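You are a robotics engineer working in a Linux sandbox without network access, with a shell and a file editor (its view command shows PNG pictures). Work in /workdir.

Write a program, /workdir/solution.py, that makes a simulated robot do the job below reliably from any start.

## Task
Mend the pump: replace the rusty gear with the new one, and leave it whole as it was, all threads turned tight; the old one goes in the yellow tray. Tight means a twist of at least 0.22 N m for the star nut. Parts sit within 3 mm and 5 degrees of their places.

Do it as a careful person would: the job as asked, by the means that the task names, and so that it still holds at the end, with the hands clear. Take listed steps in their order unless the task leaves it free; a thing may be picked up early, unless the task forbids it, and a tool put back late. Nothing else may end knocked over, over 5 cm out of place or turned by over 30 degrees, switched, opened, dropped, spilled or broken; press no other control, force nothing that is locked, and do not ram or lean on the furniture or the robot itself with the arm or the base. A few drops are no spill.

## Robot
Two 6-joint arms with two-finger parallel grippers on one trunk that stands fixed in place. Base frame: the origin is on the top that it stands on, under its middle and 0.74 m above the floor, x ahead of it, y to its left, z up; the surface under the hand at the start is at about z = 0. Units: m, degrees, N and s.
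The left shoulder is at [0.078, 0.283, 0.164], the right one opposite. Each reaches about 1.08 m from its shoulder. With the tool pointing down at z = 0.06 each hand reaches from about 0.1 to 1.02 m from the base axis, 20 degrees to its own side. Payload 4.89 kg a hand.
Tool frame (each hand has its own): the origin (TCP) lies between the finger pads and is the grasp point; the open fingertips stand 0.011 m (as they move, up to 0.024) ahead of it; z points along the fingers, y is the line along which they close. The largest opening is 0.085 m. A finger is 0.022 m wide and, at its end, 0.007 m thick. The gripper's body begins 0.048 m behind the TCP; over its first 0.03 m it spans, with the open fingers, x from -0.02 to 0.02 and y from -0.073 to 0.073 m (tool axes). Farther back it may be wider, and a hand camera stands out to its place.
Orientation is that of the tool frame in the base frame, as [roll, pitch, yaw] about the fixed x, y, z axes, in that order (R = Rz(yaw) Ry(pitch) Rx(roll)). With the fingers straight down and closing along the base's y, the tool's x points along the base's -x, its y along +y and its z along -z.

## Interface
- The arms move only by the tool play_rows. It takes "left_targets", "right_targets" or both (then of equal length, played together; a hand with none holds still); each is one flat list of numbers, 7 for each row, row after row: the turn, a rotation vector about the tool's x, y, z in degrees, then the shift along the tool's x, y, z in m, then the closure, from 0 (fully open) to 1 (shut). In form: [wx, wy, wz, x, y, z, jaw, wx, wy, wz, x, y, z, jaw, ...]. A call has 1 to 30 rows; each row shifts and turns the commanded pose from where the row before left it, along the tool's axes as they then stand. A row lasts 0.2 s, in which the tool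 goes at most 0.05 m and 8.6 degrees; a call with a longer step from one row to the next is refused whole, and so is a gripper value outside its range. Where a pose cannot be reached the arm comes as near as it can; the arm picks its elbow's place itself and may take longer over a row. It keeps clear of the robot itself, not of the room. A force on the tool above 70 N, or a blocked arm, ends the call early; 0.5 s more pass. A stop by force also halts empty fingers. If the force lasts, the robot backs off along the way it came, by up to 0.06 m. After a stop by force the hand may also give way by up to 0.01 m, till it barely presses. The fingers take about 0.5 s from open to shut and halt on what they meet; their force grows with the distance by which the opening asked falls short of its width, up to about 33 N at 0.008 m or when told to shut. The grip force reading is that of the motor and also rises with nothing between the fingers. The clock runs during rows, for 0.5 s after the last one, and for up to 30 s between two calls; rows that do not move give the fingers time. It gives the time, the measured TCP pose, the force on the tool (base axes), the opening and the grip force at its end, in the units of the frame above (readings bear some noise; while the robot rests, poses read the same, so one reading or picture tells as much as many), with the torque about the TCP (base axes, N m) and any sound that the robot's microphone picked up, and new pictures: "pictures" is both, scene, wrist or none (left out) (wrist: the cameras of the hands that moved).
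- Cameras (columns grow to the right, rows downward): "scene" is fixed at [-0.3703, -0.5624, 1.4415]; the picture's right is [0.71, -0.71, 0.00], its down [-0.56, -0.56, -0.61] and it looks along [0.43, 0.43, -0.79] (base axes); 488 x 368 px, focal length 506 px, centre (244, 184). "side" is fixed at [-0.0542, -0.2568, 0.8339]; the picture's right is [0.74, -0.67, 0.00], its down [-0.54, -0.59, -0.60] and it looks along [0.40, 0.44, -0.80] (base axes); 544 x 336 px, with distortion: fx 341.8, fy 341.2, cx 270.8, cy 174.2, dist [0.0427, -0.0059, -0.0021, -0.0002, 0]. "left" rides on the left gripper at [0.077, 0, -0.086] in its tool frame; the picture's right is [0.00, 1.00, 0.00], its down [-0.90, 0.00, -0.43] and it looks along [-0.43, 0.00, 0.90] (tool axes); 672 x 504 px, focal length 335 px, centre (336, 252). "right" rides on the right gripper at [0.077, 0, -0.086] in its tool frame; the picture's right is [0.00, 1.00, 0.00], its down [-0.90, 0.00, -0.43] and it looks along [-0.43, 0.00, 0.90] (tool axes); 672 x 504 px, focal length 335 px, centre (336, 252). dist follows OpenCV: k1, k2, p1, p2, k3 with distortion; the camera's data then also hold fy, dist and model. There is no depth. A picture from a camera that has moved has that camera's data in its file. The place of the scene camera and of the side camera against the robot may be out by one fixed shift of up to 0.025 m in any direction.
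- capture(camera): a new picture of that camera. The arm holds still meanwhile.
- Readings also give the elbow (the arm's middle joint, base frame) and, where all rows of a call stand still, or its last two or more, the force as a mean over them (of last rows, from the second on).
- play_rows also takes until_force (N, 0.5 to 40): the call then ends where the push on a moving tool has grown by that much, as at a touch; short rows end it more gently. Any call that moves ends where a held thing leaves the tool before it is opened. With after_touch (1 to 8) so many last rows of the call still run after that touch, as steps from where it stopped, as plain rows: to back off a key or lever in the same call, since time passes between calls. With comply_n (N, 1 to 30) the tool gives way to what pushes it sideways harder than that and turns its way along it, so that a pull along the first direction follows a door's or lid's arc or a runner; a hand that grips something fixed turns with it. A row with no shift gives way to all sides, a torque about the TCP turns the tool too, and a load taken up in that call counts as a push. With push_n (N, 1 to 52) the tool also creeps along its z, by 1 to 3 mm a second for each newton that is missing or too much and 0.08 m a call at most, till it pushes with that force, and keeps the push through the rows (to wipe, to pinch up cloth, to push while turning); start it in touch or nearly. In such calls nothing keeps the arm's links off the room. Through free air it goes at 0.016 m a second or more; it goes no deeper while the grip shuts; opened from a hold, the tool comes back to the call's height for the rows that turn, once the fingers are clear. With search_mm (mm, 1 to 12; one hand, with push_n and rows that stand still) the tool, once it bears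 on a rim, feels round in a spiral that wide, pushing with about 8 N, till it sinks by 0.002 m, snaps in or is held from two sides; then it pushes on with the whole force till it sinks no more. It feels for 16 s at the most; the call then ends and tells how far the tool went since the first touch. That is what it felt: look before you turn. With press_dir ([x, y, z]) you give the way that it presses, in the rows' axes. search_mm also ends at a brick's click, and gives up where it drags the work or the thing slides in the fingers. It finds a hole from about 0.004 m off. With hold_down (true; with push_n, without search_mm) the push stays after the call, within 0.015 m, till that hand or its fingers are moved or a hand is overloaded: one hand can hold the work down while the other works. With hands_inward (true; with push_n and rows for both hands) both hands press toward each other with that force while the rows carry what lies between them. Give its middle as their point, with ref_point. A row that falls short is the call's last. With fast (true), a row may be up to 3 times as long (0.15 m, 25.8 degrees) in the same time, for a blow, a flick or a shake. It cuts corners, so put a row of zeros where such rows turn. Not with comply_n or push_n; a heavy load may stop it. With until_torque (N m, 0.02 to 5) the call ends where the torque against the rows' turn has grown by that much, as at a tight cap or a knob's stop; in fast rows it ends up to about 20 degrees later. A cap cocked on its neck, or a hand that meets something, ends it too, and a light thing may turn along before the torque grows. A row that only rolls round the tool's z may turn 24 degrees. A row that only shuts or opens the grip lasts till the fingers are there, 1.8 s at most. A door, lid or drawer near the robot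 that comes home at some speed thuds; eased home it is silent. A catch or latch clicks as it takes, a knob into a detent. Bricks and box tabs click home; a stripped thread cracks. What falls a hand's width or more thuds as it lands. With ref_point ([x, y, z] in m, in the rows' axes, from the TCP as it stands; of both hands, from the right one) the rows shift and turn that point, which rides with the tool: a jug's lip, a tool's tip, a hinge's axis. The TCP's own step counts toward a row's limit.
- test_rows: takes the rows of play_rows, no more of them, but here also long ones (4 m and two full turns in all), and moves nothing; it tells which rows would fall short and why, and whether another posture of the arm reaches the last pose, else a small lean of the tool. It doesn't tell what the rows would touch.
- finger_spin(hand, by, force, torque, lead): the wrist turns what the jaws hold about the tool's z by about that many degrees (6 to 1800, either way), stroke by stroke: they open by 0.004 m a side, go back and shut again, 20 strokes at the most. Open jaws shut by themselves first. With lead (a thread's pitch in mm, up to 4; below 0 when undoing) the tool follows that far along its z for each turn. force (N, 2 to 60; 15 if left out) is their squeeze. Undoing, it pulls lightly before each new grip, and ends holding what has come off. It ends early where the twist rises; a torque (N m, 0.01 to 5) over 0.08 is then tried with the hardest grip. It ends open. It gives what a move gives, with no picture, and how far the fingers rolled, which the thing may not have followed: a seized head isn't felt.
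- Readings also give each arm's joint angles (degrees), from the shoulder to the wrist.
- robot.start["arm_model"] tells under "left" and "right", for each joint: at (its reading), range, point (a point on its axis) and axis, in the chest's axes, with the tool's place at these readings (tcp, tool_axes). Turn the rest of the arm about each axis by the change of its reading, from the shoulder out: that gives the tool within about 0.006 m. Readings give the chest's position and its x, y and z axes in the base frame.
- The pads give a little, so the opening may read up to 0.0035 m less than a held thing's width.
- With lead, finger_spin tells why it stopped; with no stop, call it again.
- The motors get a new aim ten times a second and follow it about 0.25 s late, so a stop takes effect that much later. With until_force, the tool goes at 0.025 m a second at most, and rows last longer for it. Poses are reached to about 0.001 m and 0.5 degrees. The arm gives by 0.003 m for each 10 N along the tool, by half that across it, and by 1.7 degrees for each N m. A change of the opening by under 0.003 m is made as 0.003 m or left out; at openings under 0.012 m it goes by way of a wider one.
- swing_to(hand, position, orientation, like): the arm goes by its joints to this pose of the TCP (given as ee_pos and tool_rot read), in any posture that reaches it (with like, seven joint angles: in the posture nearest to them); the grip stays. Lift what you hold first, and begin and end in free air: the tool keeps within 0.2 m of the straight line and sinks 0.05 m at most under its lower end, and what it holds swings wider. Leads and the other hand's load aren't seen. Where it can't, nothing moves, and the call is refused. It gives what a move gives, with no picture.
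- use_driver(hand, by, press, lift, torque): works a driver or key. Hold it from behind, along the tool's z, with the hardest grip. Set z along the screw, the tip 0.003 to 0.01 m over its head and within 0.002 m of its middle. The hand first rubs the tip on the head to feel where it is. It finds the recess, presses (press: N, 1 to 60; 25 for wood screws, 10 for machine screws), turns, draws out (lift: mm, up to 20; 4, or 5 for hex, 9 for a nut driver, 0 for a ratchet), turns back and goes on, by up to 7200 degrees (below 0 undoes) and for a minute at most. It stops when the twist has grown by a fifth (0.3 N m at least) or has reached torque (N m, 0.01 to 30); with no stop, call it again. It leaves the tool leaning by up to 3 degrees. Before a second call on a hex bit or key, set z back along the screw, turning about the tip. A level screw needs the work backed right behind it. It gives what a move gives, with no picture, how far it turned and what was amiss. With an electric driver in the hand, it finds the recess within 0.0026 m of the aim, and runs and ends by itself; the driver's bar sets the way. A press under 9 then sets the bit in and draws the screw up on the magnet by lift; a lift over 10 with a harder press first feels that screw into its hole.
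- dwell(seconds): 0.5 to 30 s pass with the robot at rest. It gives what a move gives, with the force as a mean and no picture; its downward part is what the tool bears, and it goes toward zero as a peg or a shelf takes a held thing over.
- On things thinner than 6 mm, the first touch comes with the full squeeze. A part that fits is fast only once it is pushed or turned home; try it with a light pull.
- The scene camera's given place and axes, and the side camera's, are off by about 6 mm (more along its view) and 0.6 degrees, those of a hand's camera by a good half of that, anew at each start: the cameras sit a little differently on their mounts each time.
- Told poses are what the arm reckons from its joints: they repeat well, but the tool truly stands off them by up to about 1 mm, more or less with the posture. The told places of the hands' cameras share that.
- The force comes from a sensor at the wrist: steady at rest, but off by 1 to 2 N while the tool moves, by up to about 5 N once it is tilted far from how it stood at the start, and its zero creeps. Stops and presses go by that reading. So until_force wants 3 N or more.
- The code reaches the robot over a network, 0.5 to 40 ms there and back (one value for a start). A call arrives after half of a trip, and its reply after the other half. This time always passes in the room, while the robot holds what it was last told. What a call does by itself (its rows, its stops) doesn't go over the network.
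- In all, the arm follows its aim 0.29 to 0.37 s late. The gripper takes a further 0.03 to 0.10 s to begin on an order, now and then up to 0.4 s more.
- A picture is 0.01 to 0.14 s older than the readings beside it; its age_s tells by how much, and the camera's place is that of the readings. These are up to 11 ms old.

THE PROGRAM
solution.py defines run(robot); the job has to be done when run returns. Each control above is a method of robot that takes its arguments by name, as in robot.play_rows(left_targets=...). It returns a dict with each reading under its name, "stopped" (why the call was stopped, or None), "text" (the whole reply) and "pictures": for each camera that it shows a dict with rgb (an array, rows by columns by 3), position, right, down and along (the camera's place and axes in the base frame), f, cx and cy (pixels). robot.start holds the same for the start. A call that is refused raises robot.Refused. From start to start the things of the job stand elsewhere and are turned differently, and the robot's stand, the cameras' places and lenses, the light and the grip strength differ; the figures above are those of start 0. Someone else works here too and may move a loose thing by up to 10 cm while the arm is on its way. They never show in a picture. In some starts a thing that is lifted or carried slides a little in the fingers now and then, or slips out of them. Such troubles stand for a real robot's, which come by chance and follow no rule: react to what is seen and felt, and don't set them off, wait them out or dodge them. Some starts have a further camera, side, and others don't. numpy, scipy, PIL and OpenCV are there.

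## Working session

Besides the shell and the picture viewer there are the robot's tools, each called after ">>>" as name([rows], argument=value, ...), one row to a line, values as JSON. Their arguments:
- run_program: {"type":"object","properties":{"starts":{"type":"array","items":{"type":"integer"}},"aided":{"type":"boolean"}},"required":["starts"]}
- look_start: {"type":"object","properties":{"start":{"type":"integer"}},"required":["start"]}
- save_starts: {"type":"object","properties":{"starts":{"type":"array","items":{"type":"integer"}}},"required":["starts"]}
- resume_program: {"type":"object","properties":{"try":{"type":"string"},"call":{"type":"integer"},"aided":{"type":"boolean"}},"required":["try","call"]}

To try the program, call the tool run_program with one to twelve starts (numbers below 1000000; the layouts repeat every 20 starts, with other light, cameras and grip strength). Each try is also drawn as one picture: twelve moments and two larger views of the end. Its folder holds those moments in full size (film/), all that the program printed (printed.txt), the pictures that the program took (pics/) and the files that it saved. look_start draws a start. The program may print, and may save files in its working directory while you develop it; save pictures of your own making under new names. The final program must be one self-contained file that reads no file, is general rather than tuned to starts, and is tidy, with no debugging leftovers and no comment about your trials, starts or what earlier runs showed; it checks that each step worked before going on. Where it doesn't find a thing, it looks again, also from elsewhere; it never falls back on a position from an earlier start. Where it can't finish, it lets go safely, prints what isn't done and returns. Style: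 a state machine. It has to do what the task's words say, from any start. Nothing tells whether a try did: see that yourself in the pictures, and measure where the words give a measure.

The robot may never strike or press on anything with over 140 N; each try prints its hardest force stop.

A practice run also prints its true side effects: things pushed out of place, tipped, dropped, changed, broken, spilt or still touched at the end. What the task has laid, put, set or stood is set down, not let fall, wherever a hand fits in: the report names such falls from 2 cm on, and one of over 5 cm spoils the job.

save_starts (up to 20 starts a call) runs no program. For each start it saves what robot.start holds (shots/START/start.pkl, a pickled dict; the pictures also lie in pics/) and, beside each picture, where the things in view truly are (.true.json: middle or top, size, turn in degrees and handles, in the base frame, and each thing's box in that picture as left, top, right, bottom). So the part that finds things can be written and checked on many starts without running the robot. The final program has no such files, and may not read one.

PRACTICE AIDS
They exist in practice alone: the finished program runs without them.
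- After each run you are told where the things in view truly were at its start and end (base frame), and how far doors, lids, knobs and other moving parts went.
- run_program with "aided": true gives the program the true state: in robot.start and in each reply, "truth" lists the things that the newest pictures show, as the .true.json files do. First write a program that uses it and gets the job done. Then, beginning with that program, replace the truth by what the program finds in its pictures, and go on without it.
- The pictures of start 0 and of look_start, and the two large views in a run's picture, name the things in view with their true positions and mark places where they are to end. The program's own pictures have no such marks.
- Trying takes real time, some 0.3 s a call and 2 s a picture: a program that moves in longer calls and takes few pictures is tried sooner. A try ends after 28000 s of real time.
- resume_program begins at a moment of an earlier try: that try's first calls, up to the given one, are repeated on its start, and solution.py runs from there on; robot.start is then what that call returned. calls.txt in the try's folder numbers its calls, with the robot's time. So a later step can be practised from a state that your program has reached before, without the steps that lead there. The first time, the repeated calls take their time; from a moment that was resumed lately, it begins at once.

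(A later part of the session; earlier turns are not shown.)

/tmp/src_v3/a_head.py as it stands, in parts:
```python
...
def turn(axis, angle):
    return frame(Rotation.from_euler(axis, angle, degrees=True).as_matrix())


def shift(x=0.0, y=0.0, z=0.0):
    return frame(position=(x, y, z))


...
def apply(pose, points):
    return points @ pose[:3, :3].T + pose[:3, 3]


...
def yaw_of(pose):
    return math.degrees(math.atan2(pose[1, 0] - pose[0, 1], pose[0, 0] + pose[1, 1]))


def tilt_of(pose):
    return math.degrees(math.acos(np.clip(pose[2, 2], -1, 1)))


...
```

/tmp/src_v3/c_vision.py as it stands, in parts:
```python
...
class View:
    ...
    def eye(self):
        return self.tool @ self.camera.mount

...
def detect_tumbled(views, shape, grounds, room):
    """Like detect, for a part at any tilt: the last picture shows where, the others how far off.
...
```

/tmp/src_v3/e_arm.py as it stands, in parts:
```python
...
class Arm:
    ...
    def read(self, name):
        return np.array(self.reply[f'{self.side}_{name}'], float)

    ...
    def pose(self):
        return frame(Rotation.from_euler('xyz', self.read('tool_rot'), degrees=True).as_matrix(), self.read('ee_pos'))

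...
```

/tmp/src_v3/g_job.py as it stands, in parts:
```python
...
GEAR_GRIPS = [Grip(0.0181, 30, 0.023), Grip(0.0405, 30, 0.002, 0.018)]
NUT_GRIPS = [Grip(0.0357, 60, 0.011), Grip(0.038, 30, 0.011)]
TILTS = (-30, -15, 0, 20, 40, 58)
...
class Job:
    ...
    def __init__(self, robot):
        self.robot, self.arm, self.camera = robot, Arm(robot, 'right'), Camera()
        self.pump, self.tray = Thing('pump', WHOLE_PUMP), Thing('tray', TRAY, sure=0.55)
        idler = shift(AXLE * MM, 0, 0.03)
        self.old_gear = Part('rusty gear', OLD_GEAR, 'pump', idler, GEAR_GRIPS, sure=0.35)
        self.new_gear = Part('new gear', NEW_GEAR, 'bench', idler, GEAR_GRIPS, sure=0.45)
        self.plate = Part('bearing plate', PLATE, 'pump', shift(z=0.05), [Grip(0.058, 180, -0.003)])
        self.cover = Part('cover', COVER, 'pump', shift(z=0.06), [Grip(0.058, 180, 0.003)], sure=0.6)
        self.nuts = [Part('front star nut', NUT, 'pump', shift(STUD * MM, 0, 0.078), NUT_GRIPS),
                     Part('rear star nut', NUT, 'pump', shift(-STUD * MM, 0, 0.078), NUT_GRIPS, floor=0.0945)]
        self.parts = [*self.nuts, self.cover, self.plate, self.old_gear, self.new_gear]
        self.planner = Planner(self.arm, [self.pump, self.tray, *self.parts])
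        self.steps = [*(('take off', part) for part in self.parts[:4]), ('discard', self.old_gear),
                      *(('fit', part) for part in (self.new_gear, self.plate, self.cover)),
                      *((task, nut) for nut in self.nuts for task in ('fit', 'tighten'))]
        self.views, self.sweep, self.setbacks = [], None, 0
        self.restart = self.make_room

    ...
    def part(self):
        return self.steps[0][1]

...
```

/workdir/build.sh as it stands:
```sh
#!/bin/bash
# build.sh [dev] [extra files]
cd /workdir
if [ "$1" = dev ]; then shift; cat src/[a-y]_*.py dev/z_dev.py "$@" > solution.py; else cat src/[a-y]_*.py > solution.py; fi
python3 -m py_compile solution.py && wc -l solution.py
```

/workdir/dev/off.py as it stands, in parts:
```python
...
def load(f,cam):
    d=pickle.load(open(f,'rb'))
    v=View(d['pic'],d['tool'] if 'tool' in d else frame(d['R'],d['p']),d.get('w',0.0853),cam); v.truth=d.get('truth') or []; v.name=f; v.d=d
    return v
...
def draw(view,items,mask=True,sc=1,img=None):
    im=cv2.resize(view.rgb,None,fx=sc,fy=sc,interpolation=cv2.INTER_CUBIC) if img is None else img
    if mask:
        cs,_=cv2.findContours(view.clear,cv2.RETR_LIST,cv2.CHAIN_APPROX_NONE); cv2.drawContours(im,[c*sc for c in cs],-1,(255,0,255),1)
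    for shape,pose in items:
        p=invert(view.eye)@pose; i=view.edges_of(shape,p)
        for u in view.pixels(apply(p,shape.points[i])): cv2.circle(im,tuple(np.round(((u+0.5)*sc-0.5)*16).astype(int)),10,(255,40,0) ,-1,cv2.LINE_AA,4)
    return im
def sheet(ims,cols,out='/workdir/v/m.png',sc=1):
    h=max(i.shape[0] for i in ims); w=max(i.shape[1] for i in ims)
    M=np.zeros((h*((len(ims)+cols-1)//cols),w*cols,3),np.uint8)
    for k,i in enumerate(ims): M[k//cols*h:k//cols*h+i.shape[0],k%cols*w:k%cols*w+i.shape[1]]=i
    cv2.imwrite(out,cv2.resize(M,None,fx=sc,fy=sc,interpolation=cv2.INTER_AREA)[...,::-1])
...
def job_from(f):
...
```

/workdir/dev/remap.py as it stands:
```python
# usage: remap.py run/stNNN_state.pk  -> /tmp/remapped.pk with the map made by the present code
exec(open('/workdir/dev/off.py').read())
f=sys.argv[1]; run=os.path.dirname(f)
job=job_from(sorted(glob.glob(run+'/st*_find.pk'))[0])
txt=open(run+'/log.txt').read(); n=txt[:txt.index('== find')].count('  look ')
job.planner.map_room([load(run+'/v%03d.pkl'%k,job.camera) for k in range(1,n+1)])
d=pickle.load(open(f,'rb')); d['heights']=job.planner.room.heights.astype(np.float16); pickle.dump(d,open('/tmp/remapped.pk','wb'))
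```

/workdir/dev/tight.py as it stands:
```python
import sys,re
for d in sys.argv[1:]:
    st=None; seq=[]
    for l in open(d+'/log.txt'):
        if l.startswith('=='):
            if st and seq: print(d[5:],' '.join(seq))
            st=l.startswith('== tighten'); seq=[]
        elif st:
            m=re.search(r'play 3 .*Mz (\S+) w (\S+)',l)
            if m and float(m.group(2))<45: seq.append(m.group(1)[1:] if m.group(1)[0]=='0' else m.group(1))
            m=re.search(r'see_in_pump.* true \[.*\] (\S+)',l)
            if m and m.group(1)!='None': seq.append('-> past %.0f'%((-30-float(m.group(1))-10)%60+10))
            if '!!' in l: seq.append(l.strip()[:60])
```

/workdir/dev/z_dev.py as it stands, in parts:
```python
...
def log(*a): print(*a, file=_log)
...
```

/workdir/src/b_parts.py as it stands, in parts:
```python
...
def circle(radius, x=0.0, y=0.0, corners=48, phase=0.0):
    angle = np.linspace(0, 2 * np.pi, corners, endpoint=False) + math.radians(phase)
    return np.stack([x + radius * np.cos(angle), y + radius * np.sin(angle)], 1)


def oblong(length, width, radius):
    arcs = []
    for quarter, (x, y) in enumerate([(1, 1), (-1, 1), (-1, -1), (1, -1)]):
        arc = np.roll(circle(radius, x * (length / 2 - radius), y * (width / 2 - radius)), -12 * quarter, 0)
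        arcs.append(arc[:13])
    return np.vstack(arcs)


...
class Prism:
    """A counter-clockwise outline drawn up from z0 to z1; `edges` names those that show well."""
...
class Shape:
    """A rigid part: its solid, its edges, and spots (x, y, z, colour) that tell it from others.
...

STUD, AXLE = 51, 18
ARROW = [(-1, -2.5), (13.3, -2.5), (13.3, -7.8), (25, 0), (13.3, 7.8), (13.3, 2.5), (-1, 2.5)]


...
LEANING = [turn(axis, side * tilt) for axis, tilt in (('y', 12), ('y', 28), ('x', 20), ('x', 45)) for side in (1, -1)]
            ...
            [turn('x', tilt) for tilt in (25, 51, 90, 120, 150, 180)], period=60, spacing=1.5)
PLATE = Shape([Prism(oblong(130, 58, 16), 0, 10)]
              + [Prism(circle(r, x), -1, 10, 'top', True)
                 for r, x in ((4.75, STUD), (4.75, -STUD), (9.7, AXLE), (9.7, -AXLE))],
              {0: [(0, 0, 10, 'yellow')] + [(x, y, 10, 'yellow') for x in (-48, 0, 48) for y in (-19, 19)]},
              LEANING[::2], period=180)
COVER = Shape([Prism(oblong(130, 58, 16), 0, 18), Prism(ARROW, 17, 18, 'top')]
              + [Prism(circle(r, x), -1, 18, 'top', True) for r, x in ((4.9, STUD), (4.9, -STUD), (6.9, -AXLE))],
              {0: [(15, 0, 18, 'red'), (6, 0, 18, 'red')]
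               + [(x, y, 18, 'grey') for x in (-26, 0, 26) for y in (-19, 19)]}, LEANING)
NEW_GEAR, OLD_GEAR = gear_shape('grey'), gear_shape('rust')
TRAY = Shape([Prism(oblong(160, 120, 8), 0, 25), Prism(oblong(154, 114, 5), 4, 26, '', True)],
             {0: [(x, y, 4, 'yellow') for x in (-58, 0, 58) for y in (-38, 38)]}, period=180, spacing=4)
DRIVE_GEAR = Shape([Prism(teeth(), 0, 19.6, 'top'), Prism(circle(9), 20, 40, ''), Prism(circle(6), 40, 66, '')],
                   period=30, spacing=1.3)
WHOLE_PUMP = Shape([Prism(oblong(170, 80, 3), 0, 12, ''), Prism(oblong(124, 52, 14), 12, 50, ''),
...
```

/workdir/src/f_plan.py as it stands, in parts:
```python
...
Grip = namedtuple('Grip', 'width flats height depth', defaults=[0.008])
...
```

View /workdir/runs/037_start108/film.png

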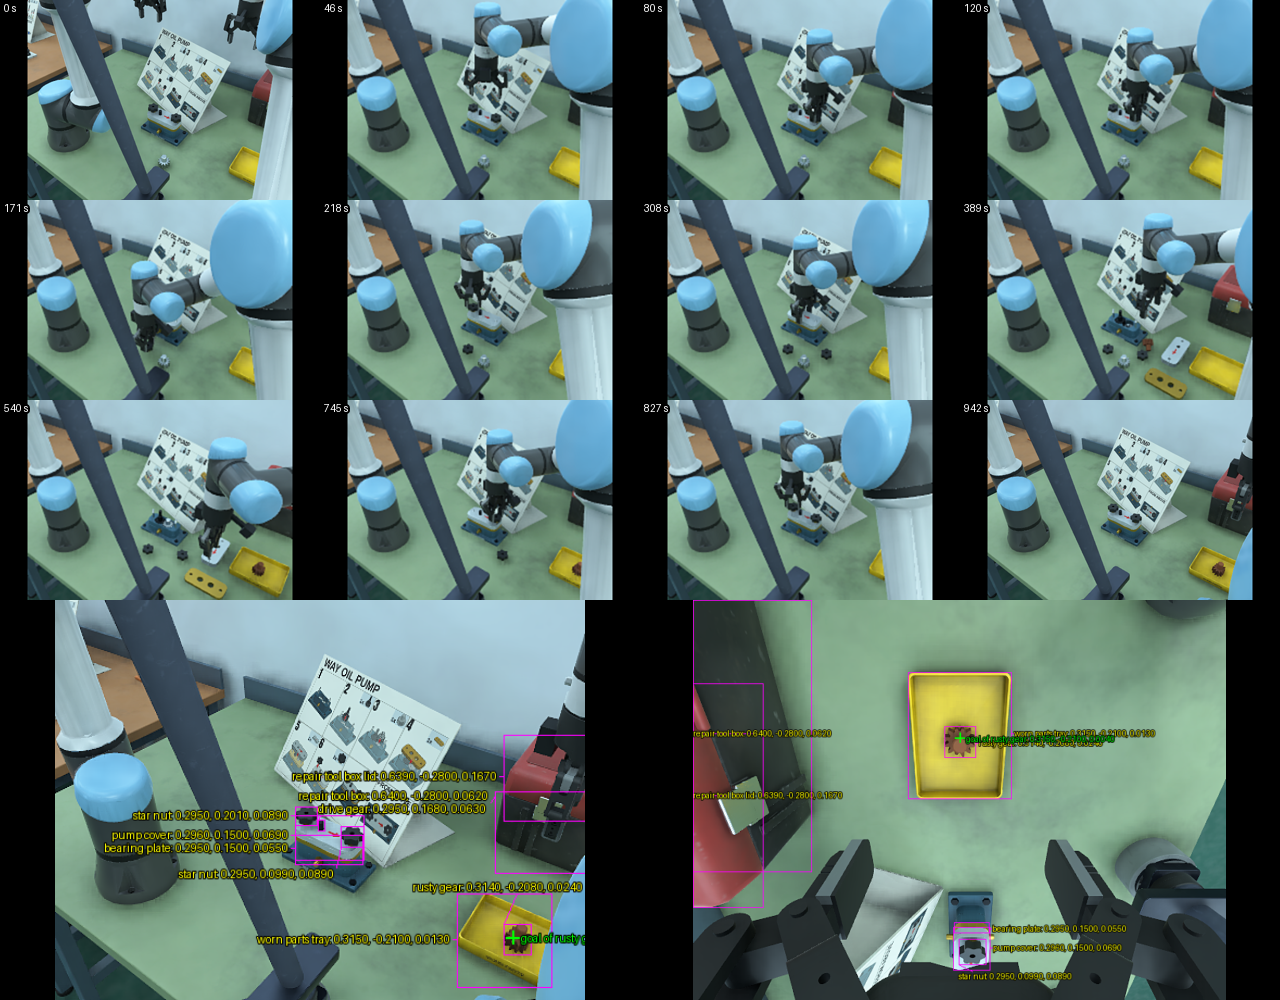

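>>> run_program(starts=[112,113,114,116,117,118,119,123,126,127,128,129])

```text
start 112: the program ran to its end; ended at 828 s after 431 calls; force stops 0; side effects: none; picture: runs/038_start112/film.png
truly, at the start (base frame, m): drive gear middle [0.195, 0.168, 0.063], turned -90.0 degrees; new gear middle [0.272, 0.131, 0.02], turned -124.0 degrees; bearing plate middle [0.195, 0.15, 0.055], turned -90.0 degrees; pump cover middle [0.195, 0.15, 0.069], turned -90.0 degrees; star nut middle [0.195, 0.201, 0.089], turned -90.0 degrees; star nut middle [0.195, 0.099, 0.089], turned -90.0 degrees; yellow tray top [0.215, -0.21, 0.004], turned -90.0 degrees; leaflet middle [0.455, 0.195, 0.133], turned -98.0 degrees; repair tool box lid middle [0.539, -0.28, 0.167], turned to -0.0 degrees (shut 0.0, open 105.0); repair tool box middle [0.54, -0.28, 0.062], turned -90.0 degrees
truly, at the end (base frame, m): drive gear middle [0.195, 0.168, 0.063], turned -90.0 degrees; new gear middle [0.195, 0.132, 0.05], turned -45.0 degrees; bearing plate middle [0.195, 0.15, 0.055], turned -90.0 degrees; pump cover middle [0.195, 0.151, 0.069], turned -90.0 degrees; star nut middle [0.195, 0.201, 0.089], turned -58.0 degrees; star nut middle [0.195, 0.099, 0.089], turned -120.0 degrees; rusty gear middle [0.214, -0.21, 0.024], turned -75.0 degrees; yellow tray top [0.215, -0.21, 0.004], turned -90.0 degrees; worn parts tray middle [0.215, -0.21, 0.013], turned -90.0 degrees; repair tool box lid middle [0.539, -0.28, 0.167], turned to -0.0 degrees (shut 0.0, open 105.0); repair tool box middle [0.54, -0.28, 0.062], turned -90.0 degrees
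truly, parts that move: repair tool box lid turns from 0 (shut) to 105 (open) degrees: -0 at the start, -0 to -0 on the way, -0 at the end
The pump is mended and the rusty gear is in the tray.

start 113: the program ran to its end; ended at 793 s after 430 calls; force stops 0; side effects: none; picture: runs/038_start113/film.png
truly, at the start (base frame, m): new gear middle [0.144, 0.037, 0.02], turned 105.0 degrees; pump cover middle [0.245, 0.1, 0.069], turned -90.0 degrees; star nut middle [0.245, 0.151, 0.089], turned -90.0 degrees; star nut middle [0.245, 0.049, 0.089], turned -90.0 degrees; yellow tray top [0.265, -0.26, 0.004], turned -90.0 degrees; leaflet middle [0.522, 0.175, 0.133], turned -91.0 degrees; repair tool box lid middle [0.589, -0.33, 0.167], turned to -0.0 degrees (shut 0.0, open 105.0); repair tool box middle [0.59, -0.33, 0.062], turned -90.0 degrees; worn parts tray middle [0.265, -0.26, 0.013], turned -90.0 degrees
truly, at the end (base frame, m): drive gear middle [0.245, 0.118, 0.063], turned -90.0 degrees; new gear middle [0.245, 0.082, 0.05], turned 135.0 degrees; bearing plate middle [0.245, 0.1, 0.055], turned -90.0 degrees; pump cover middle [0.245, 0.1, 0.069], turned -90.0 degrees; star nut middle [0.245, 0.151, 0.089], turned -119.0 degrees; star nut middle [0.245, 0.049, 0.089], turned 58.0 degrees; rusty gear middle [0.264, -0.261, 0.024], turned -75.0 degrees; yellow tray top [0.265, -0.26, 0.004], turned -90.0 degrees; worn parts tray middle [0.265, -0.26, 0.013], turned -90.0 degrees; repair tool box lid middle [0.589, -0.33, 0.167], turned to -0.0 degrees (shut 0.0, open 105.0); repair tool box middle [0.59, -0.33, 0.062], turned -90.0 degrees
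truly, parts that move: repair tool box lid turns from 0 (shut) to 105 (open) degrees: -0 at the start, -0 to -0 on the way, -0 at the end
The pump is mended and the rusty gear is in the tray.

start 114: the program ran to its end; ended at 846 s after 442 calls; force stops 0; side effects: none; picture: runs/038_start114/film.png
truly, at the start (base frame, m): drive gear middle [0.245, 0.118, 0.063], turned -90.0 degrees; new gear middle [0.094, -0.044, 0.02], turned 167.0 degrees; bearing plate middle [0.245, 0.1, 0.055], turned -90.0 degrees; pump cover middle [0.245, 0.1, 0.069], turned -90.0 degrees; star nut middle [0.245, 0.151, 0.089], turned -90.0 degrees; star nut middle [0.245, 0.049, 0.089], turned -90.0 degrees; yellow tray top [0.283, -0.158, 0.004], turned 76.0 degrees; repair tool box lid middle [0.589, -0.33, 0.167], turned to -0.0 degrees (shut 0.0, open 105.0); leaflet middle [0.483, 0.118, 0.133], turned -89.0 degrees; repair tool box middle [0.59, -0.33, 0.062], turned -90.0 degrees; worn parts tray middle [0.283, -0.158, 0.013], turned 76.0 degrees
truly, at the end (base frame, m): drive gear middle [0.245, 0.118, 0.063], turned -90.0 degrees; new gear middle [0.245, 0.082, 0.05], turned 135.0 degrees; bearing plate middle [0.245, 0.1, 0.055], turned -90.0 degrees; pump cover middle [0.245, 0.1, 0.069], turned -90.0 degrees; star nut middle [0.245, 0.151, 0.089], turned 61.0 degrees; star nut middle [0.245, 0.049, 0.089], turned 56.0 degrees; rusty gear middle [0.282, -0.158, 0.024], turned -75.0 degrees; yellow tray top [0.283, -0.158, 0.004], turned 76.0 degrees; worn parts tray middle [0.283, -0.158, 0.013], turned 76.0 degrees; repair tool box lid middle [0.589, -0.33, 0.167], turned to -0.0 degrees (shut 0.0, open 105.0); leaflet middle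 [0.483, 0.118, 0.133], turned -89.0 degrees; repair tool box middle [0.59, -0.33, 0.062], turned -90.0 degrees
truly, parts that move: repair tool box lid turns from 0 (shut) to 105 (open) degrees: -0 at the start, -0 to -0 on the way, -0 at the end
grasp: the bearing plate is no longer where it was
The pump is mended and the rusty gear is in the tray.

start 116: the program ran to its end; ended at 851 s after 448 calls; force stops 0; side effects: none; picture: runs/038_start116/film.png
truly, at the start (base frame, m): drive gear middle [0.195, 0.168, 0.063], turned -90.0 degrees; new gear middle [0.265, -0.014, 0.02], turned 123.0 degrees; bearing plate middle [0.195, 0.15, 0.055], turned -90.0 degrees; pump cover middle [0.195, 0.15, 0.069], turned -90.0 degrees; star nut middle [0.195, 0.201, 0.089], turned -90.0 degrees; star nut middle [0.195, 0.099, 0.089], turned -90.0 degrees; yellow tray top [0.215, -0.21, 0.004], turned -90.0 degrees; leaflet middle [0.457, 0.265, 0.133], turned -82.0 degrees; repair tool box lid middle [0.539, -0.28, 0.167], turned to -0.0 degrees (shut 0.0, open 105.0)
truly, at the end (base frame, m): drive gear middle [0.195, 0.168, 0.063], turned -89.0 degrees; new gear middle [0.195, 0.132, 0.05], turned 134.0 degrees; bearing plate middle [0.196, 0.15, 0.055], turned -90.0 degrees; pump cover middle [0.195, 0.15, 0.069], turned -90.0 degrees; star nut middle [0.195, 0.201, 0.089], turned 62.0 degrees; star nut middle [0.195, 0.099, 0.089], turned 60.0 degrees; rusty gear middle [0.214, -0.211, 0.024], turned -75.0 degrees; yellow tray top [0.215, -0.21, 0.004], turned -90.0 degrees; worn parts tray middle [0.215, -0.21, 0.013], turned -90.0 degrees; repair tool box lid middle [0.539, -0.28, 0.167], turned to -0.0 degrees (shut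 0.0, open 105.0); repair tool box middle [0.54, -0.28, 0.062], turned -90.0 degrees
truly, parts that move: repair tool box lid turns from 0 (shut) to 105 (open) degrees: -0 at the start, -0 to -0 on the way, -0 at the end
lift: the front star nut slipped out of the fingers
The pump is mended and the rusty gear is in the tray.

start 117: the program ran to its end; ended at 817 s after 496 calls; force stops 0; side effects: none; picture: runs/038_start117/film.png
truly, at the start (base frame, m): drive gear middle [0.145, 0.168, 0.063], turned -90.0 degrees; new gear middle [-0.009, -0.097, 0.02], turned -178.0 degrees; bearing plate middle [0.145, 0.15, 0.055], turned -90.0 degrees; pump cover middle [0.145, 0.15, 0.069], turned -90.0 degrees; star nut middle [0.145, 0.201, 0.089], turned -90.0 degrees; star nut middle [0.145, 0.099, 0.089], turned -90.0 degrees; yellow tray top [0.165, -0.21, 0.004], turned -90.0 degrees; leaflet middle [0.403, 0.238, 0.133], turned -76.0 degrees; repair tool box lid middle [0.489, -0.28, 0.167], turned to -0.0 degrees (shut 0.0, open 105.0)
truly, at the end (base frame, m): drive gear middle [0.145, 0.168, 0.063], turned -91.0 degrees; bearing plate middle [0.146, 0.15, 0.055], turned -90.0 degrees; pump cover middle [0.146, 0.15, 0.069], turned -90.0 degrees; star nut middle [0.145, 0.201, 0.089], turned -118.0 degrees; star nut middle [0.145, 0.099, 0.089], turned -124.0 degrees; rusty gear middle [0.173, -0.21, 0.024], turned -75.0 degrees; yellow tray top [0.165, -0.21, 0.004], turned -90.0 degrees; worn parts tray middle [0.165, -0.21, 0.013], turned -90.0 degrees; repair tool box lid middle [0.489, -0.28, 0.167], turned to -0.0 degrees (shut 0.0, open 105.0); repair tool box middle [0.49, -0.28, 0.062], turned -90.0 degrees
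truly, parts that move: repair tool box lid turns from 0 (shut) to 105 (open) degrees: -0 at the start, -0 to -0 on the way, -0 at the end
The pump is mended and the rusty gear is in the tray.

start 118: the program ran to its end; ended at 803 s after 435 calls; force stops 0; side effects: none; picture: runs/038_start118/film.png
truly, at the start (base frame, m): drive gear middle [0.245, 0.118, 0.063], turned -90.0 degrees; new gear middle [0.21, 0.214, 0.02], turned 141.0 degrees; bearing plate middle [0.245, 0.1, 0.055], turned -90.0 degrees; pump cover middle [0.245, 0.1, 0.069], turned -90.0 degrees; star nut middle [0.245, 0.151, 0.089], turned -90.0 degrees; star nut middle [0.245, 0.049, 0.089], turned -90.0 degrees; yellow tray top [0.265, -0.26, 0.004], turned -90.0 degrees; repair tool box lid middle [0.589, -0.33, 0.167], turned to -0.0 degrees (shut 0.0, open 105.0); leaflet middle [0.509, 0.238, 0.133], turned -91.0 degrees; repair tool box middle [0.59, -0.33, 0.062], turned -90.0 degrees
truly, at the end (base frame, m): drive gear middle [0.245, 0.118, 0.063], turned -91.0 degrees; new gear middle [0.245, 0.082, 0.05], turned 134.0 degrees; bearing plate middle [0.245, 0.101, 0.055], turned -90.0 degrees; pump cover middle [0.245, 0.1, 0.069], turned -90.0 degrees; star nut middle [0.245, 0.151, 0.089], turned 63.0 degrees; star nut middle [0.245, 0.049, 0.089], turned 58.0 degrees; rusty gear middle [0.265, -0.26, 0.024], turned -75.0 degrees; yellow tray top [0.265, -0.26, 0.004], turned -90.0 degrees; worn parts tray middle [0.265, -0.26, 0.013], turned -90.0 degrees; repair tool box lid middle [0.589, -0.33, 0.167], turned to -0.0 degrees (shut 0.0, open 105.0); repair tool box middle [0.59, -0.33, 0.062], turned -90.0 degrees
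truly, parts that move: repair tool box lid turns from 0 (shut) to 105 (open) degrees: -0 at the start, -0 to -0 on the way, -0 at the end
The pump is mended and the rusty gear is in the tray.

start 119: the program ran to its end; ended at 821 s after 435 calls; force stops 0; side effects: none; picture: runs/038_start119/film.png
truly, at the start (base frame, m): drive gear middle [0.245, 0.118, 0.063], turned -90.0 degrees; new gear middle [0.144, 0.004, 0.02], turned -122.0 degrees; bearing plate middle [0.245, 0.1, 0.055], turned -90.0 degrees; pump cover middle [0.245, 0.1, 0.069], turned -90.0 degrees; star nut middle [0.245, 0.151, 0.089], turned -90.0 degrees; star nut middle [0.245, 0.049, 0.089], turned -90.0 degrees; yellow tray top [0.265, -0.26, 0.004], turned -90.0 degrees; repair tool box lid middle [0.589, -0.33, 0.167], turned to -0.0 degrees (shut 0.0, open 105.0); repair tool box middle [0.59, -0.33, 0.062], turned -90.0 degrees; leaflet middle [0.43, 0.169, 0.133], turned -82.0 degrees; worn parts tray middle [0.265, -0.26, 0.013], turned -90.0 degrees
truly, at the end (base frame, m): drive gear middle [0.245, 0.118, 0.063], turned -92.0 degrees; new gear middle [0.245, 0.082, 0.05], turned -135.0 degrees; bearing plate middle [0.245, 0.1, 0.055], turned -90.0 degrees; pump cover middle [0.245, 0.1, 0.069], turned -90.0 degrees; star nut middle [0.245, 0.151, 0.089], turned -121.0 degrees; star nut middle [0.245, 0.049, 0.089], turned -123.0 degrees; rusty gear middle [0.264, -0.26, 0.024], turned -75.0 degrees; yellow tray top [0.265, -0.26, 0.004], turned -90.0 degrees; worn parts tray middle [0.265, -0.26, 0.013], turned -90.0 degrees; repair tool box lid middle [0.589, -0.33, 0.167], turned to -0.0 degrees (shut 0.0, open 105.0); repair tool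 box middle [0.59, -0.33, 0.062], turned -90.0 degrees
truly, parts that move: repair tool box lid turns from 0 (shut) to 105 (open) degrees: -0 at the start, -0 to -0 on the way, -0 at the end
The pump is mended and the rusty gear is in the tray.

start 123: the program ran to its end; ended at 805 s after 450 calls; force stops 0; side effects: none; picture: runs/038_start123/film.png
truly, at the start (base frame, m): drive gear middle [0.195, 0.168, 0.063], turned -90.0 degrees; new gear middle [0.059, 0.118, 0.02], turned -6.0 degrees; bearing plate middle [0.195, 0.15, 0.055], turned -90.0 degrees; pump cover middle [0.195, 0.15, 0.069], turned -90.0 degrees; star nut middle [0.195, 0.201, 0.089], turned -90.0 degrees; star nut middle [0.195, 0.099, 0.089], turned -90.0 degrees; yellow tray top [0.215, -0.21, 0.004], turned -90.0 degrees; repair tool box lid middle [0.539, -0.28, 0.167], turned to -0.0 degrees (shut 0.0, open 105.0); repair tool box middle [0.54, -0.28, 0.062], turned -90.0 degrees; worn parts tray middle [0.215, -0.21, 0.013], turned -90.0 degrees
truly, at the end (base frame, m): drive gear middle [0.195, 0.168, 0.063], turned -92.0 degrees; new gear middle [0.195, 0.132, 0.05], turned -45.0 degrees; bearing plate middle [0.195, 0.15, 0.055], turned -90.0 degrees; pump cover middle [0.195, 0.151, 0.069], turned -90.0 degrees; star nut middle [0.195, 0.201, 0.089], turned 65.0 degrees; star nut middle [0.195, 0.099, 0.089], turned -122.0 degrees; rusty gear middle [0.213, -0.211, 0.024], turned -75.0 degrees; yellow tray top [0.215, -0.21, 0.004], turned -90.0 degrees; worn parts tray middle [0.215, -0.21, 0.013], turned -90.0 degrees; repair tool box lid middle [0.539, -0.28, 0.167], turned to -0.0 degrees (shut 0.0, open 105.0); repair tool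 box middle [0.54, -0.28, 0.062], turned -90.0 degrees; leaflet middle [0.379, 0.161, 0.133], turned -82.0 degrees
truly, parts that move: repair tool box lid turns from 0 (shut) to 105 (open) degrees: -0 at the start, -0 to -0 on the way, -0 at the end
The pump is mended and the rusty gear is in the tray.

start 126: the program ran to its end; ended at 824 s after 443 calls; force stops 0; side effects: none; picture: runs/038_start126/film.png
truly, at the start (base frame, m): drive gear middle [0.295, 0.118, 0.063], turned -90.0 degrees; new gear middle [0.421, 0.122, 0.02], turned -130.0 degrees; bearing plate middle [0.295, 0.1, 0.055], turned -90.0 degrees; pump cover middle [0.295, 0.1, 0.069], turned -90.0 degrees; star nut middle [0.295, 0.151, 0.089], turned -90.0 degrees; star nut middle [0.295, 0.049, 0.089], turned -90.0 degrees; yellow tray top [0.325, -0.129, 0.004], turned -32.0 degrees; repair tool box lid middle [0.639, -0.33, 0.167], turned to -0.0 degrees (shut 0.0, open 105.0); leaflet middle [0.585, 0.107, 0.133], turned -93.0 degrees; repair tool box middle [0.64, -0.33, 0.062], turned -90.0 degrees; worn parts tray middle [0.325, -0.129, 0.013], turned -32.0 degrees
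truly, at the end (base frame, m): drive gear middle [0.295, 0.118, 0.063], turned -91.0 degrees; new gear middle [0.295, 0.082, 0.05], turned -135.0 degrees; bearing plate middle [0.295, 0.101, 0.055], turned -90.0 degrees; pump cover middle [0.295, 0.1, 0.069], turned -90.0 degrees; star nut middle [0.295, 0.151, 0.089], turned 59.0 degrees; star nut middle [0.295, 0.049, 0.089], turned 59.0 degrees; rusty gear middle [0.324, -0.129, 0.024], turned -75.0 degrees; yellow tray top [0.325, -0.129, 0.004], turned -32.0 degrees; worn parts tray middle [0.325, -0.129, 0.013], turned -32.0 degrees; repair tool box lid middle [0.639, -0.33, 0.167], turned to -0.0 degrees (shut 0.0, open 105.0); leaflet middle [0.585, 0.107, 0.133], turned -93.0 degrees; repair tool box middle [0.64, -0.33, 0.062], turned -90.0 degrees
truly, parts that move: repair tool box lid turns from 0 (shut) to 105 (open) degrees: -0 at the start, -0 to -0 on the way, -0 at the end
grasp: the front star nut is no longer where it was
The pump is mended and the rusty gear is in the tray.

start 127: the program ran to its end; ended at 995 s after 536 calls; force stops 0; side effects: none; picture: runs/038_start127/film.png
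truly, at the start (base frame, m): drive gear middle [0.145, 0.118, 0.063], turned -90.0 degrees; new gear middle [0.237, 0.123, 0.02], turned -62.0 degrees; pump cover middle [0.145, 0.1, 0.069], turned -90.0 degrees; star nut middle [0.145, 0.151, 0.089], turned -90.0 degrees; star nut middle [0.145, 0.049, 0.089], turned -90.0 degrees; yellow tray top [0.165, -0.26, 0.004], turned -90.0 degrees; leaflet middle [0.436, 0.135, 0.133], turned -86.0 degrees; repair tool box lid middle [0.489, -0.33, 0.167], turned to -0.0 degrees (shut 0.0, open 105.0); repair tool box middle [0.49, -0.33, 0.062], turned -90.0 degrees
truly, at the end (base frame, m): drive gear middle [0.145, 0.118, 0.063], turned -91.0 degrees; new gear middle [0.145, 0.082, 0.05], turned 15.0 degrees; bearing plate middle [0.145, 0.099, 0.055], turned -90.0 degrees; pump cover middle [0.145, 0.1, 0.069], turned -90.0 degrees; star nut middle [0.145, 0.151, 0.089], turned -120.0 degrees; star nut middle [0.145, 0.049, 0.089], turned 59.0 degrees; rusty gear middle [0.188, -0.216, 0.024], turned -74.0 degrees; yellow tray top [0.165, -0.26, 0.004], turned -90.0 degrees; worn parts tray middle [0.165, -0.26, 0.013], turned -90.0 degrees; repair tool box lid middle [0.489, -0.33, 0.167], turned to -0.0 degrees (shut 0.0, open 105.0); repair tool box middle [0.49, -0.33, 0.062], turned -90.0 degrees
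truly, parts that move: repair tool box lid turns from 0 (shut) to 105 (open) degrees: -0 at the start, -0 to -0 on the way, -0 at the end
lift: the cover slipped out of the fingers
lift: the bearing plate slipped out of the fingers
fit: the new gear slipped out of the fingers
fit: the new gear slipped out of the fingers
The pump is mended and the rusty gear is in the tray.

start 128: the program ran to its end; ended at 797 s after 452 calls; force stops 0; side effects: none; picture: runs/038_start128/film.png
truly, at the start (base frame, m): drive gear middle [0.295, 0.168, 0.063], turned -90.0 degrees; new gear middle [0.163, 0.058, 0.02], turned -17.0 degrees; bearing plate middle [0.295, 0.15, 0.055], turned -90.0 degrees; pump cover middle [0.295, 0.15, 0.069], turned -90.0 degrees; star nut middle [0.295, 0.201, 0.089], turned -90.0 degrees; star nut middle [0.295, 0.099, 0.089], turned -90.0 degrees; yellow tray top [0.315, -0.21, 0.004], turned -90.0 degrees; leaflet middle [0.506, 0.219, 0.133], turned -110.0 degrees; repair tool box lid middle [0.639, -0.28, 0.167], turned to -0.0 degrees (shut 0.0, open 105.0); repair tool box middle [0.64, -0.28, 0.062], turned -90.0 degrees; worn parts tray middle [0.315, -0.21, 0.013], turned -90.0 degrees
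truly, at the end (base frame, m): drive gear middle [0.295, 0.168, 0.063], turned -92.0 degrees; new gear middle [0.295, 0.132, 0.05], turned -15.0 degrees; bearing plate middle [0.295, 0.15, 0.055], turned -90.0 degrees; pump cover middle [0.295, 0.15, 0.069], turned -90.0 degrees; star nut middle [0.295, 0.201, 0.089], turned 62.0 degrees; star nut middle [0.295, 0.099, 0.089], turned 63.0 degrees; rusty gear middle [0.314, -0.21, 0.024], turned -75.0 degrees; yellow tray top [0.315, -0.21, 0.004], turned -90.0 degrees; worn parts tray middle [0.315, -0.21, 0.013], turned -90.0 degrees; repair tool box lid middle [0.639, -0.28, 0.167], turned to -0.0 degrees (shut 0.0, open 105.0); repair tool box middle [0.64, -0.28, 0.062], turned -90.0 degrees
truly, parts that move: repair tool box lid turns from 0 (shut) to 105 (open) degrees: -0 at the start, -0 to -0 on the way, -0 at the end
The pump is mended and the rusty gear is in the tray.

start 129: the program ran to its end; ended at 817 s after 452 calls; force stops 0; side effects: none; picture: runs/038_start129/film.png
truly, at the start (base frame, m): drive gear middle [0.195, 0.168, 0.063], turned -90.0 degrees; new gear middle [0.261, 0.291, 0.02], turned -74.0 degrees; bearing plate middle [0.195, 0.15, 0.055], turned -90.0 degrees; pump cover middle [0.195, 0.15, 0.069], turned -90.0 degrees; star nut middle [0.195, 0.201, 0.089], turned -90.0 degrees; star nut middle [0.195, 0.099, 0.089], turned -90.0 degrees; yellow tray top [0.215, -0.21, 0.004], turned -90.0 degrees; leaflet middle [0.444, 0.171, 0.133], turned -86.0 degrees; repair tool box lid middle [0.539, -0.28, 0.167], turned to -0.0 degrees (shut 0.0, open 105.0); repair tool box middle [0.54, -0.28, 0.062], turned -90.0 degrees
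truly, at the end (base frame, m): drive gear middle [0.195, 0.168, 0.063], turned -91.0 degrees; new gear middle [0.195, 0.132, 0.05], turned -75.0 degrees; bearing plate middle [0.195, 0.151, 0.055], turned -90.0 degrees; pump cover middle [0.194, 0.15, 0.069], turned -90.0 degrees; star nut middle [0.195, 0.201, 0.089], turned -121.0 degrees; star nut middle [0.195, 0.099, 0.089], turned -119.0 degrees; rusty gear middle [0.213, -0.21, 0.024], turned -75.0 degrees; yellow tray top [0.215, -0.21, 0.004], turned -90.0 degrees; worn parts tray middle [0.215, -0.21, 0.013], turned -90.0 degrees; repair tool box lid middle [0.539, -0.28, 0.167], turned to -0.0 degrees (shut 0.0, open 105.0); repair tool box middle [0.54, -0.28, 0.062], turned -90.0 degrees
truly, parts that move: repair tool box lid turns from 0 (shut) to 105 (open) degrees: -0 at the start, -0 to -0 on the way, -0 at the end
The pump is mended and the rusty gear is in the tray.
```

```bash
cd /workdir; grep "see_in_pump new gear" runs/038_start117/log.txt; python3 dev/tight.py runs/038_* | awk '{print $1, $(NF-2), $(NF-1), $NF}' | tr '\n' ';'; echo; sed -n "/== reach ('take off', 'cover')/,/== find ('fit', 'bearing plate')/p" runs/038_start127/log.txt | grep -E "^(==|!!|    sight_t|    see_in|    in hand)|left the" | sed 's/ real .*//' | cut -c1-175
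```

```text
    see_in_pump new gear True [144.9 131.5  28.9 -90.2   0. ] 0.79 
038_start112 .31 .54 .53;038_start112 .45 .42 .50;038_start113 .40 .48 .70;038_start113 .35 .50 .50;038_start114 .40 .55 .52;038_start114 .45 .39 .52;038_start116 .33 .40 .51;038_start116 .41 .38 .44;038_start117 .40 .51 .52;038_start117 .32 .42 .46;038_start118 .33 .47 .52;038_start118 .32 .45 .53;038_start119 .03 .06 .05;038_start119 .46 .43 .67;038_start119 .42 .48 .60;038_start123 .40 .50 .51;038_start123 .29 .41 .42;038_start126 .31 .45 .52;038_start126 .38 .56 .54;038_start127 .37 .42 .43;038_start127 .35 .43 .57;038_start128 .22 .46 .54;038_start128 .39 .52 .45;038_start129 .39 .45 .46;038_start129 .37 .47 .51;
== reach ('take off', 'cover')  clock 317
== grasp ('take off', 'cover')  clock 319
== lift ('take off', 'cover')  clock 324
    play 9 {'until_force': 25} [145.   99.6 108.5  90.1   0.2] e [0. 0. 0.] F [-0.1  0.3  0.3] Mz -0.01 w 0.4 row 6 (right hand): the held thing left the tool; the commanded  
!!  Slipped  [145.   99.6 108.5  90.1 179.8]
== recover ('take off', 'cover')  clock 326
== find ('take off', 'cover')  clock 329
    see_in_pump cover True [145.   99.8  59.7 -89.9   0. ] 0.82 
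== reach ('take off', 'cover')  clock 330
== grasp ('take off', 'cover')  clock 332
== lift ('take off', 'cover')  clock 337
== park ('take off', 'cover')  clock 339
    in hand 0.86 [  -0.5    0.4  -22.3 -180.     0.1] -> [   0.3    0.1  -22.6 -180.     0.2]
== find ('take off', 'bearing plate')  clock 352
    see_in_pump bearing plate True [145.   99.8  49.7 -89.8   0. ] 0.76 
== reach ('take off', 'bearing plate')  clock 355
== grasp ('take off', 'bearing plate')  clock 356
== lift ('take off', 'bearing plate')  clock 362
    play 11 {'until_force': 25} [145.   99.8 106.9  90.3   0. ] e [0. 0. 0.] F [-0.4  0.  -0.2] Mz -0.02 w 0.0 row 9 (right hand): the held thing left the tool; the commanded 
!!  Slipped  [145.   99.8 106.9   0.  180. ]
== recover ('take off', 'bearing plate')  clock 364
== find ('take off', 'bearing plate')  clock 368
    see_in_pump bearing plate True [145.   99.8  49.7 -90.1   0. ] 0.79 
== reach ('take off', 'bearing plate')  clock 369
== grasp ('take off', 'bearing plate')  clock 371
== lift ('take off', 'bearing plate')  clock 376
== park ('take off', 'bearing plate')  clock 379
    in hand 0.85 [ -0.2  -0.2 -15.1 179.8   0.1] -> [ -0.4   0.1 -15.2 179.8   0.1]
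== find ('discard', 'rusty gear')  clock 391
    see_in_pump rusty gear True [145.1  81.7  29.7 -89.2   0. ] 0.57 
== reach ('discard', 'rusty gear')  clock 394
== grasp ('discard', 'rusty gear')  clock 395
== lift ('discard', 'rusty gear')  clock 400
== discard ('discard', 'rusty gear')  clock 404
    in hand 0.67 [  -0.2   -0.1  -47.2 -179.3    0.1] -> [   0.     0.   -47.2 -179.3    0.1]
== read_teeth ('fit', 'new gear')  clock 417
== find ('fit', 'new gear')  clock 420
== reach ('fit', 'new gear')  clock 422
== grasp ('fit', 'new gear')  clock 428
== lift ('fit', 'new gear')  clock 434
== fit ('fit', 'new gear')  clock 434
    play 12  [195.9 104.5 160.4  64.1   0.1] e [0. 0. 0.] F [-0.7  0.  -0.6] Mz 0.00 w 0.0 row 7 (right hand): the held thing left the tool; the commanded  
!!  Slipped  [195.9 104.5 160.4  64.1 179.9]
== recover ('fit', 'new gear')  clock 436
== read_teeth ('fit', 'new gear')  clock 440
== find ('fit', 'new gear')  clock 442
    sight_tumbled new gear True False [233.  123.5  -0.6  22.1   0. ] mid [233.  123.5  19.4] 
== reach ('fit', 'new gear')  clock 448
== grasp ('fit', 'new gear')  clock 484
== lift ('fit', 'new gear')  clock 490
== fit ('fit', 'new gear')  clock 490
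    play 15  [195.1 105.1 162.5  51.8   0.2] e [0. 0. 0.] F [-0.6 -0.2 -0.1] Mz 0.02 w 0.0 row 9 (right hand): the held thing left the tool; the commanded  
!!  Slipped  [195.1 105.1 162.5  51.8 179.8]
== recover ('fit', 'new gear')  clock 492
== read_teeth ('fit', 'new gear')  clock 496
== find ('fit', 'new gear')  clock 498
    sight_tumbled new gear True False [205.  120.6  -0.6  60.8   0. ] mid [205.  120.6  19.4] 
== reach ('fit', 'new gear')  clock 504
== grasp ('fit', 'new gear')  clock 540
== lift ('fit', 'new gear')  clock 546
== recover ('fit', 'new gear')  clock 551
    in hand 0.74 [  9.7   0.1 -49.2  29.9  20. ] -> [  9.8   0.2 -49.2  29.9  20. ]
== read_teeth ('fit', 'new gear')  clock 564
== find ('fit', 'new gear')  clock 566
== reach ('fit', 'new gear')  clock 568
== grasp ('fit', 'new gear')  clock 572
== lift ('fit', 'new gear')  clock 578
== fit ('fit', 'new gear')  clock 578
    in hand 0.68 [ -0.2   0.2 -47.7  29.9   0.2] -> [ -0.1   0.2 -47.7  30.1   0.2]
    see_in_pump new gear True [145.1  81.7  29.7 -89.9   0. ] 0.78 
== find ('fit', 'bearing plate')  clock 592
```

```bash
cd /workdir && rm -rf /tmp/src_v4 && cp -r src /tmp/src_v4 && python3 - <<'E'
p='src/b_parts.py'; s=open(p).read()
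a=s.index('COVER = Shape('); b=s.index('NEW_GEAR, OLD_GEAR')
s=s[:a]+'''COVER = Shape([Prism(oblong(130, 58, 16), 0, 18), Prism(ARROW, 17, 18, 'top')]
              + [Prism(circle(r, x), -1, 18, 'top', True) for r, x in ((4.9, STUD), (4.9, -STUD), (6.9, -AXLE))]
              + [Prism(circle(r, x), 0, 11, 'foot', True) for r, x in HOLES],
              {0: [(15, 0, 18, 'red'), (6, 0, 18, 'red')]
               + [(x, y, 18, 'grey') for x in (-26, 0, 26) for y in (-19, 19)],
               110: [(0, 0, 9, 'any')] + [(x, y, 9, 'grey') for x in (-36, 0, 36) for y in (-19, 19)]},
              LEANING + [turn('y', 180) @ lean for lean in [np.eye(4), *LEANING[::2]]]
              + [turn(axis, tilt) for axis in 'xy' for tilt in (90, -90)])
'''+s[b:]
s=s.replace('''              + [Prism(circle(r, x), -1, 10, 'top', True)
                 for r, x in ((4.75, STUD), (4.75, -STUD), (9.7, AXLE), (9.7, -AXLE))],
''','''              + [Prism(circle(r, x), -1, 10, 'top', True) for r, x in HOLES],
''')
s=s.replace("PLATE = Shape([Prism(oblong(130, 58, 16), 0, 10)]\n              + [","PLATE = Shape([Prism(oblong(130, 58, 16), 0, 10)] + [")
s=s.replace("STUD, AXLE = 51, 18\n","STUD, AXLE = 51, 18\nHOLES = [(4.75, STUD), (4.75, -STUD), (9.7, AXLE), (9.7, -AXLE)]\n")
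s=s.replace("110: [(0, 0, 9, 'any')]","110: [(0, 0, 9, 'grey')]")
open(p,'w').write(s)
p='src/g_job.py'; s=open(p).read()
s=s.replace("shift(z=0.06), [Grip(0.058, 180, 0.003)], sure=0.6)","shift(z=0.06), COVER_GRIPS, sure=0.6)")
s=s.replace("NUT_GRIPS = [","COVER_GRIPS = [Grip(0.058, 180, 0.003), Grip(0.058, 180, 0.008)]\nNUT_GRIPS = [")
open(p,'w').write(s)
E
cat > dev/t28.py <<'E'
exec(open('/workdir/dev/off.py').read())
run='runs/036_start63'
job=job_from(sorted(glob.glob(run+'/st*_find.pk'))[0]); cam=job.camera; part=job.cover; p0=part.pose
vs=[load(run+'/v%03d.pkl'%k,cam) for k in range(1,6)]; ims=[]
for k in range(2,6):
    part.pose=p0; t=time.time()
    grounds = [(part.pose[:2, 3], 0.15, job.bench + 0.003)]+[(job.pump.pose[:2, 3], 0.08, job.bench + height) for height in (0.04, 0.07)]
    hits=detect_tumbled(vs[max(0,k-3):k],COVER,grounds,job.planner.room)
    print(k,'%.0fs'%(time.time()-t),[('%.2f'%s,apply(p,np.array([0,0,0.009])).round(3).tolist(),round(tilt_of(p))) for s,p in hits[:4]])
    ims.append(draw(vs[k-1],[(COVER,hits[0][1])] if hits else []))
sheet(ims,4,sc=0.6)
E
python3 dev/t28.py
```

```text
2 28s [('0.49', [0.288, 0.254, 0.056], 91), ('0.47', [0.288, 0.252, 0.06], 89), ('0.47', [0.304, 0.088, 0.027], 132), ('0.44', [0.293, 0.123, 0.023], 176)]
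3 67s [('0.92', [0.298, 0.124, 0.027], 132), ('0.53', [0.29, 0.123, 0.027], 176), ('0.51', [0.296, 0.121, 0.016], 170), ('0.47', [0.289, 0.123, 0.033], 153)]
4 46s [('0.53', [0.297, 0.124, 0.025], 134), ('0.52', [0.29, 0.123, 0.025], 179), ('0.46', [0.294, 0.125, 0.017], 171), ('0.43', [0.292, 0.122, 0.022], 163)]
5 48s [('0.93', [0.298, 0.124, 0.027], 132), ('0.93', [0.298, 0.124, 0.027], 132), ('0.60', [0.295, 0.123, 0.025], 168), ('0.50', [0.289, 0.123, 0.025], 177)]
```

```bash
cd /workdir && cat > dev/t29.py <<'E'
exec(open('/workdir/dev/off.py').read())
for run in sys.argv[1:]:
    lines=open(run+'/log.txt').read().split('\n'); looks=[]; call=None
    for l in lines:
        if l.startswith('== find'): looks=[]; call=int(l.split()[-1])
        if l.startswith('  look'): looks.append(int(l.split()[1]))
        if 'sight_tumbled cover True' in l:
            job=job_from(run+'/st%03d_find.pk'%call); part=job.cover
            vs=[load(run+'/v%03d.pkl'%k,job.camera) for k in looks[-3:]]; t=time.time()
            grounds = [(part.pose[:2, 3], 0.15, job.bench + 0.003)]+[(job.pump.pose[:2, 3], 0.08, job.bench + height) for height in (0.04, 0.07)]
            hits=detect_tumbled(vs,COVER,grounds,job.planner.room)
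            print(run,l[30:70],'%.0fs'%(time.time()-t),[('%.2f'%s,round(yaw_of(p)),round(tilt_of(p))) for s,p in hits[:7]])
E
python3 dev/t29.py $(grep -l "sight_tumbled cover True" runs/03*/log.txt | xargs -n1 dirname | head -4)
cat > dev/x_par.py <<'E'
SEED=5; DROPS=5; DROPTILT=[0]; SPEEDS=[0, 0.015]; SWING=30
def WHERE(job, rng, k):
    a, r = rng.uniform(0, 6.28), rng.uniform(0.015, 0.06)
    return job.pump.pose[0, 3] + r * math.cos(a), job.pump.pose[1, 3] + r * math.sin(a), 0.115
E
python3 dev/remap.py runs/034_start54/st276_fit.pk && python3 dev/mkresume.py /tmp/remapped.pk && ./build.sh dev dev/x_resume.py dev/x_par.py dev/x_drop.py
```

```text
runs/030_start36 alse [334.  -60.1  -0.7 -89.8   0. ] mid 38s [('0.90', -90, 0), ('0.90', -90, 0), ('0.90', -90, 0), ('0.90', -90, 0), ('0.90', -90, 0), ('0.73', 53, 180), ('0.73', 48, 180)]
runs/037_start106 alse [350.2 248.6   0.  -47.9   0. ] mid 32s [('0.86', -48, 1), ('0.86', -48, 1), ('0.86', -48, 1), ('0.86', -48, 1), ('0.86', -48, 1), ('0.70', -31, 179), ('0.70', -176, 179)]
276 fit
1860 solution.py
```

>>> resume_program(try="034_start54", call=276, aided=true)

```text
start 54: the program ran to its end; ended at 991 s after 131 calls; force stops 0; side effects: none; picture: runs/039_start54/film.png
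truly, at the start (base frame, m): drive gear middle [0.245, 0.118, 0.063], turned -90.0 degrees; new gear middle [0.093, -0.044, 0.02], turned 167.0 degrees; bearing plate middle [0.245, 0.1, 0.055], turned -90.0 degrees; pump cover middle [0.245, 0.1, 0.069], turned -90.0 degrees; star nut middle [0.245, 0.151, 0.089], turned -90.0 degrees; star nut middle [0.245, 0.049, 0.089], turned -90.0 degrees; yellow tray top [0.283, -0.158, 0.004], turned 76.0 degrees; repair tool box lid middle [0.589, -0.33, 0.167], turned to -0.0 degrees (shut 0.0, open 105.0); leaflet middle [0.483, 0.118, 0.133], turned -89.0 degrees; worn parts tray middle [0.283, -0.158, 0.013], turned 76.0 degrees; repair tool box middle [0.59, -0.33, 0.062], turned -90.0 degrees
truly, at the end (base frame, m): drive gear middle [0.245, 0.118, 0.063], turned -90.0 degrees; new gear middle [0.245, 0.082, 0.05], turned 135.0 degrees; bearing plate middle [0.244, 0.1, 0.055], turned -90.0 degrees; pump cover middle [0.33, 0.003, 0.009], turned -131.0 degrees; star nut middle [0.35, -0.046, 0.011], turned 169.0 degrees; star nut middle [0.2, -0.035, 0.011], turned 30.0 degrees; rusty gear middle [0.282, -0.158, 0.024], turned -76.0 degrees; yellow tray top [0.283, -0.158, 0.004], turned 76.0 degrees; leaflet middle [0.483, 0.118, 0.133], turned -89.0 degrees; worn parts tray middle [0.283, -0.158, 0.013], turned 76.0 degrees; repair tool box lid middle [0.589, -0.33, 0.167], turned to -0.0 degrees (shut 0.0, open 105.0); repair tool box middle [0.59, -0.33, 0.062], turned -90.0 degrees
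truly, parts that move: repair tool box lid turns from 0 (shut) to 105 (open) degrees: -0 at the start, -0 to -0 on the way, -0 at the end
drop: the cover slipped out of the fingers
reach: the fingers cannot get at the cover
reach: the fingers cannot get at the cover
reach: the fingers cannot get at the cover
reach: the fingers cannot get at the cover
reach: the fingers cannot get at the cover
reach: the fingers cannot get at the cover
reach: the fingers cannot get at the cover
```

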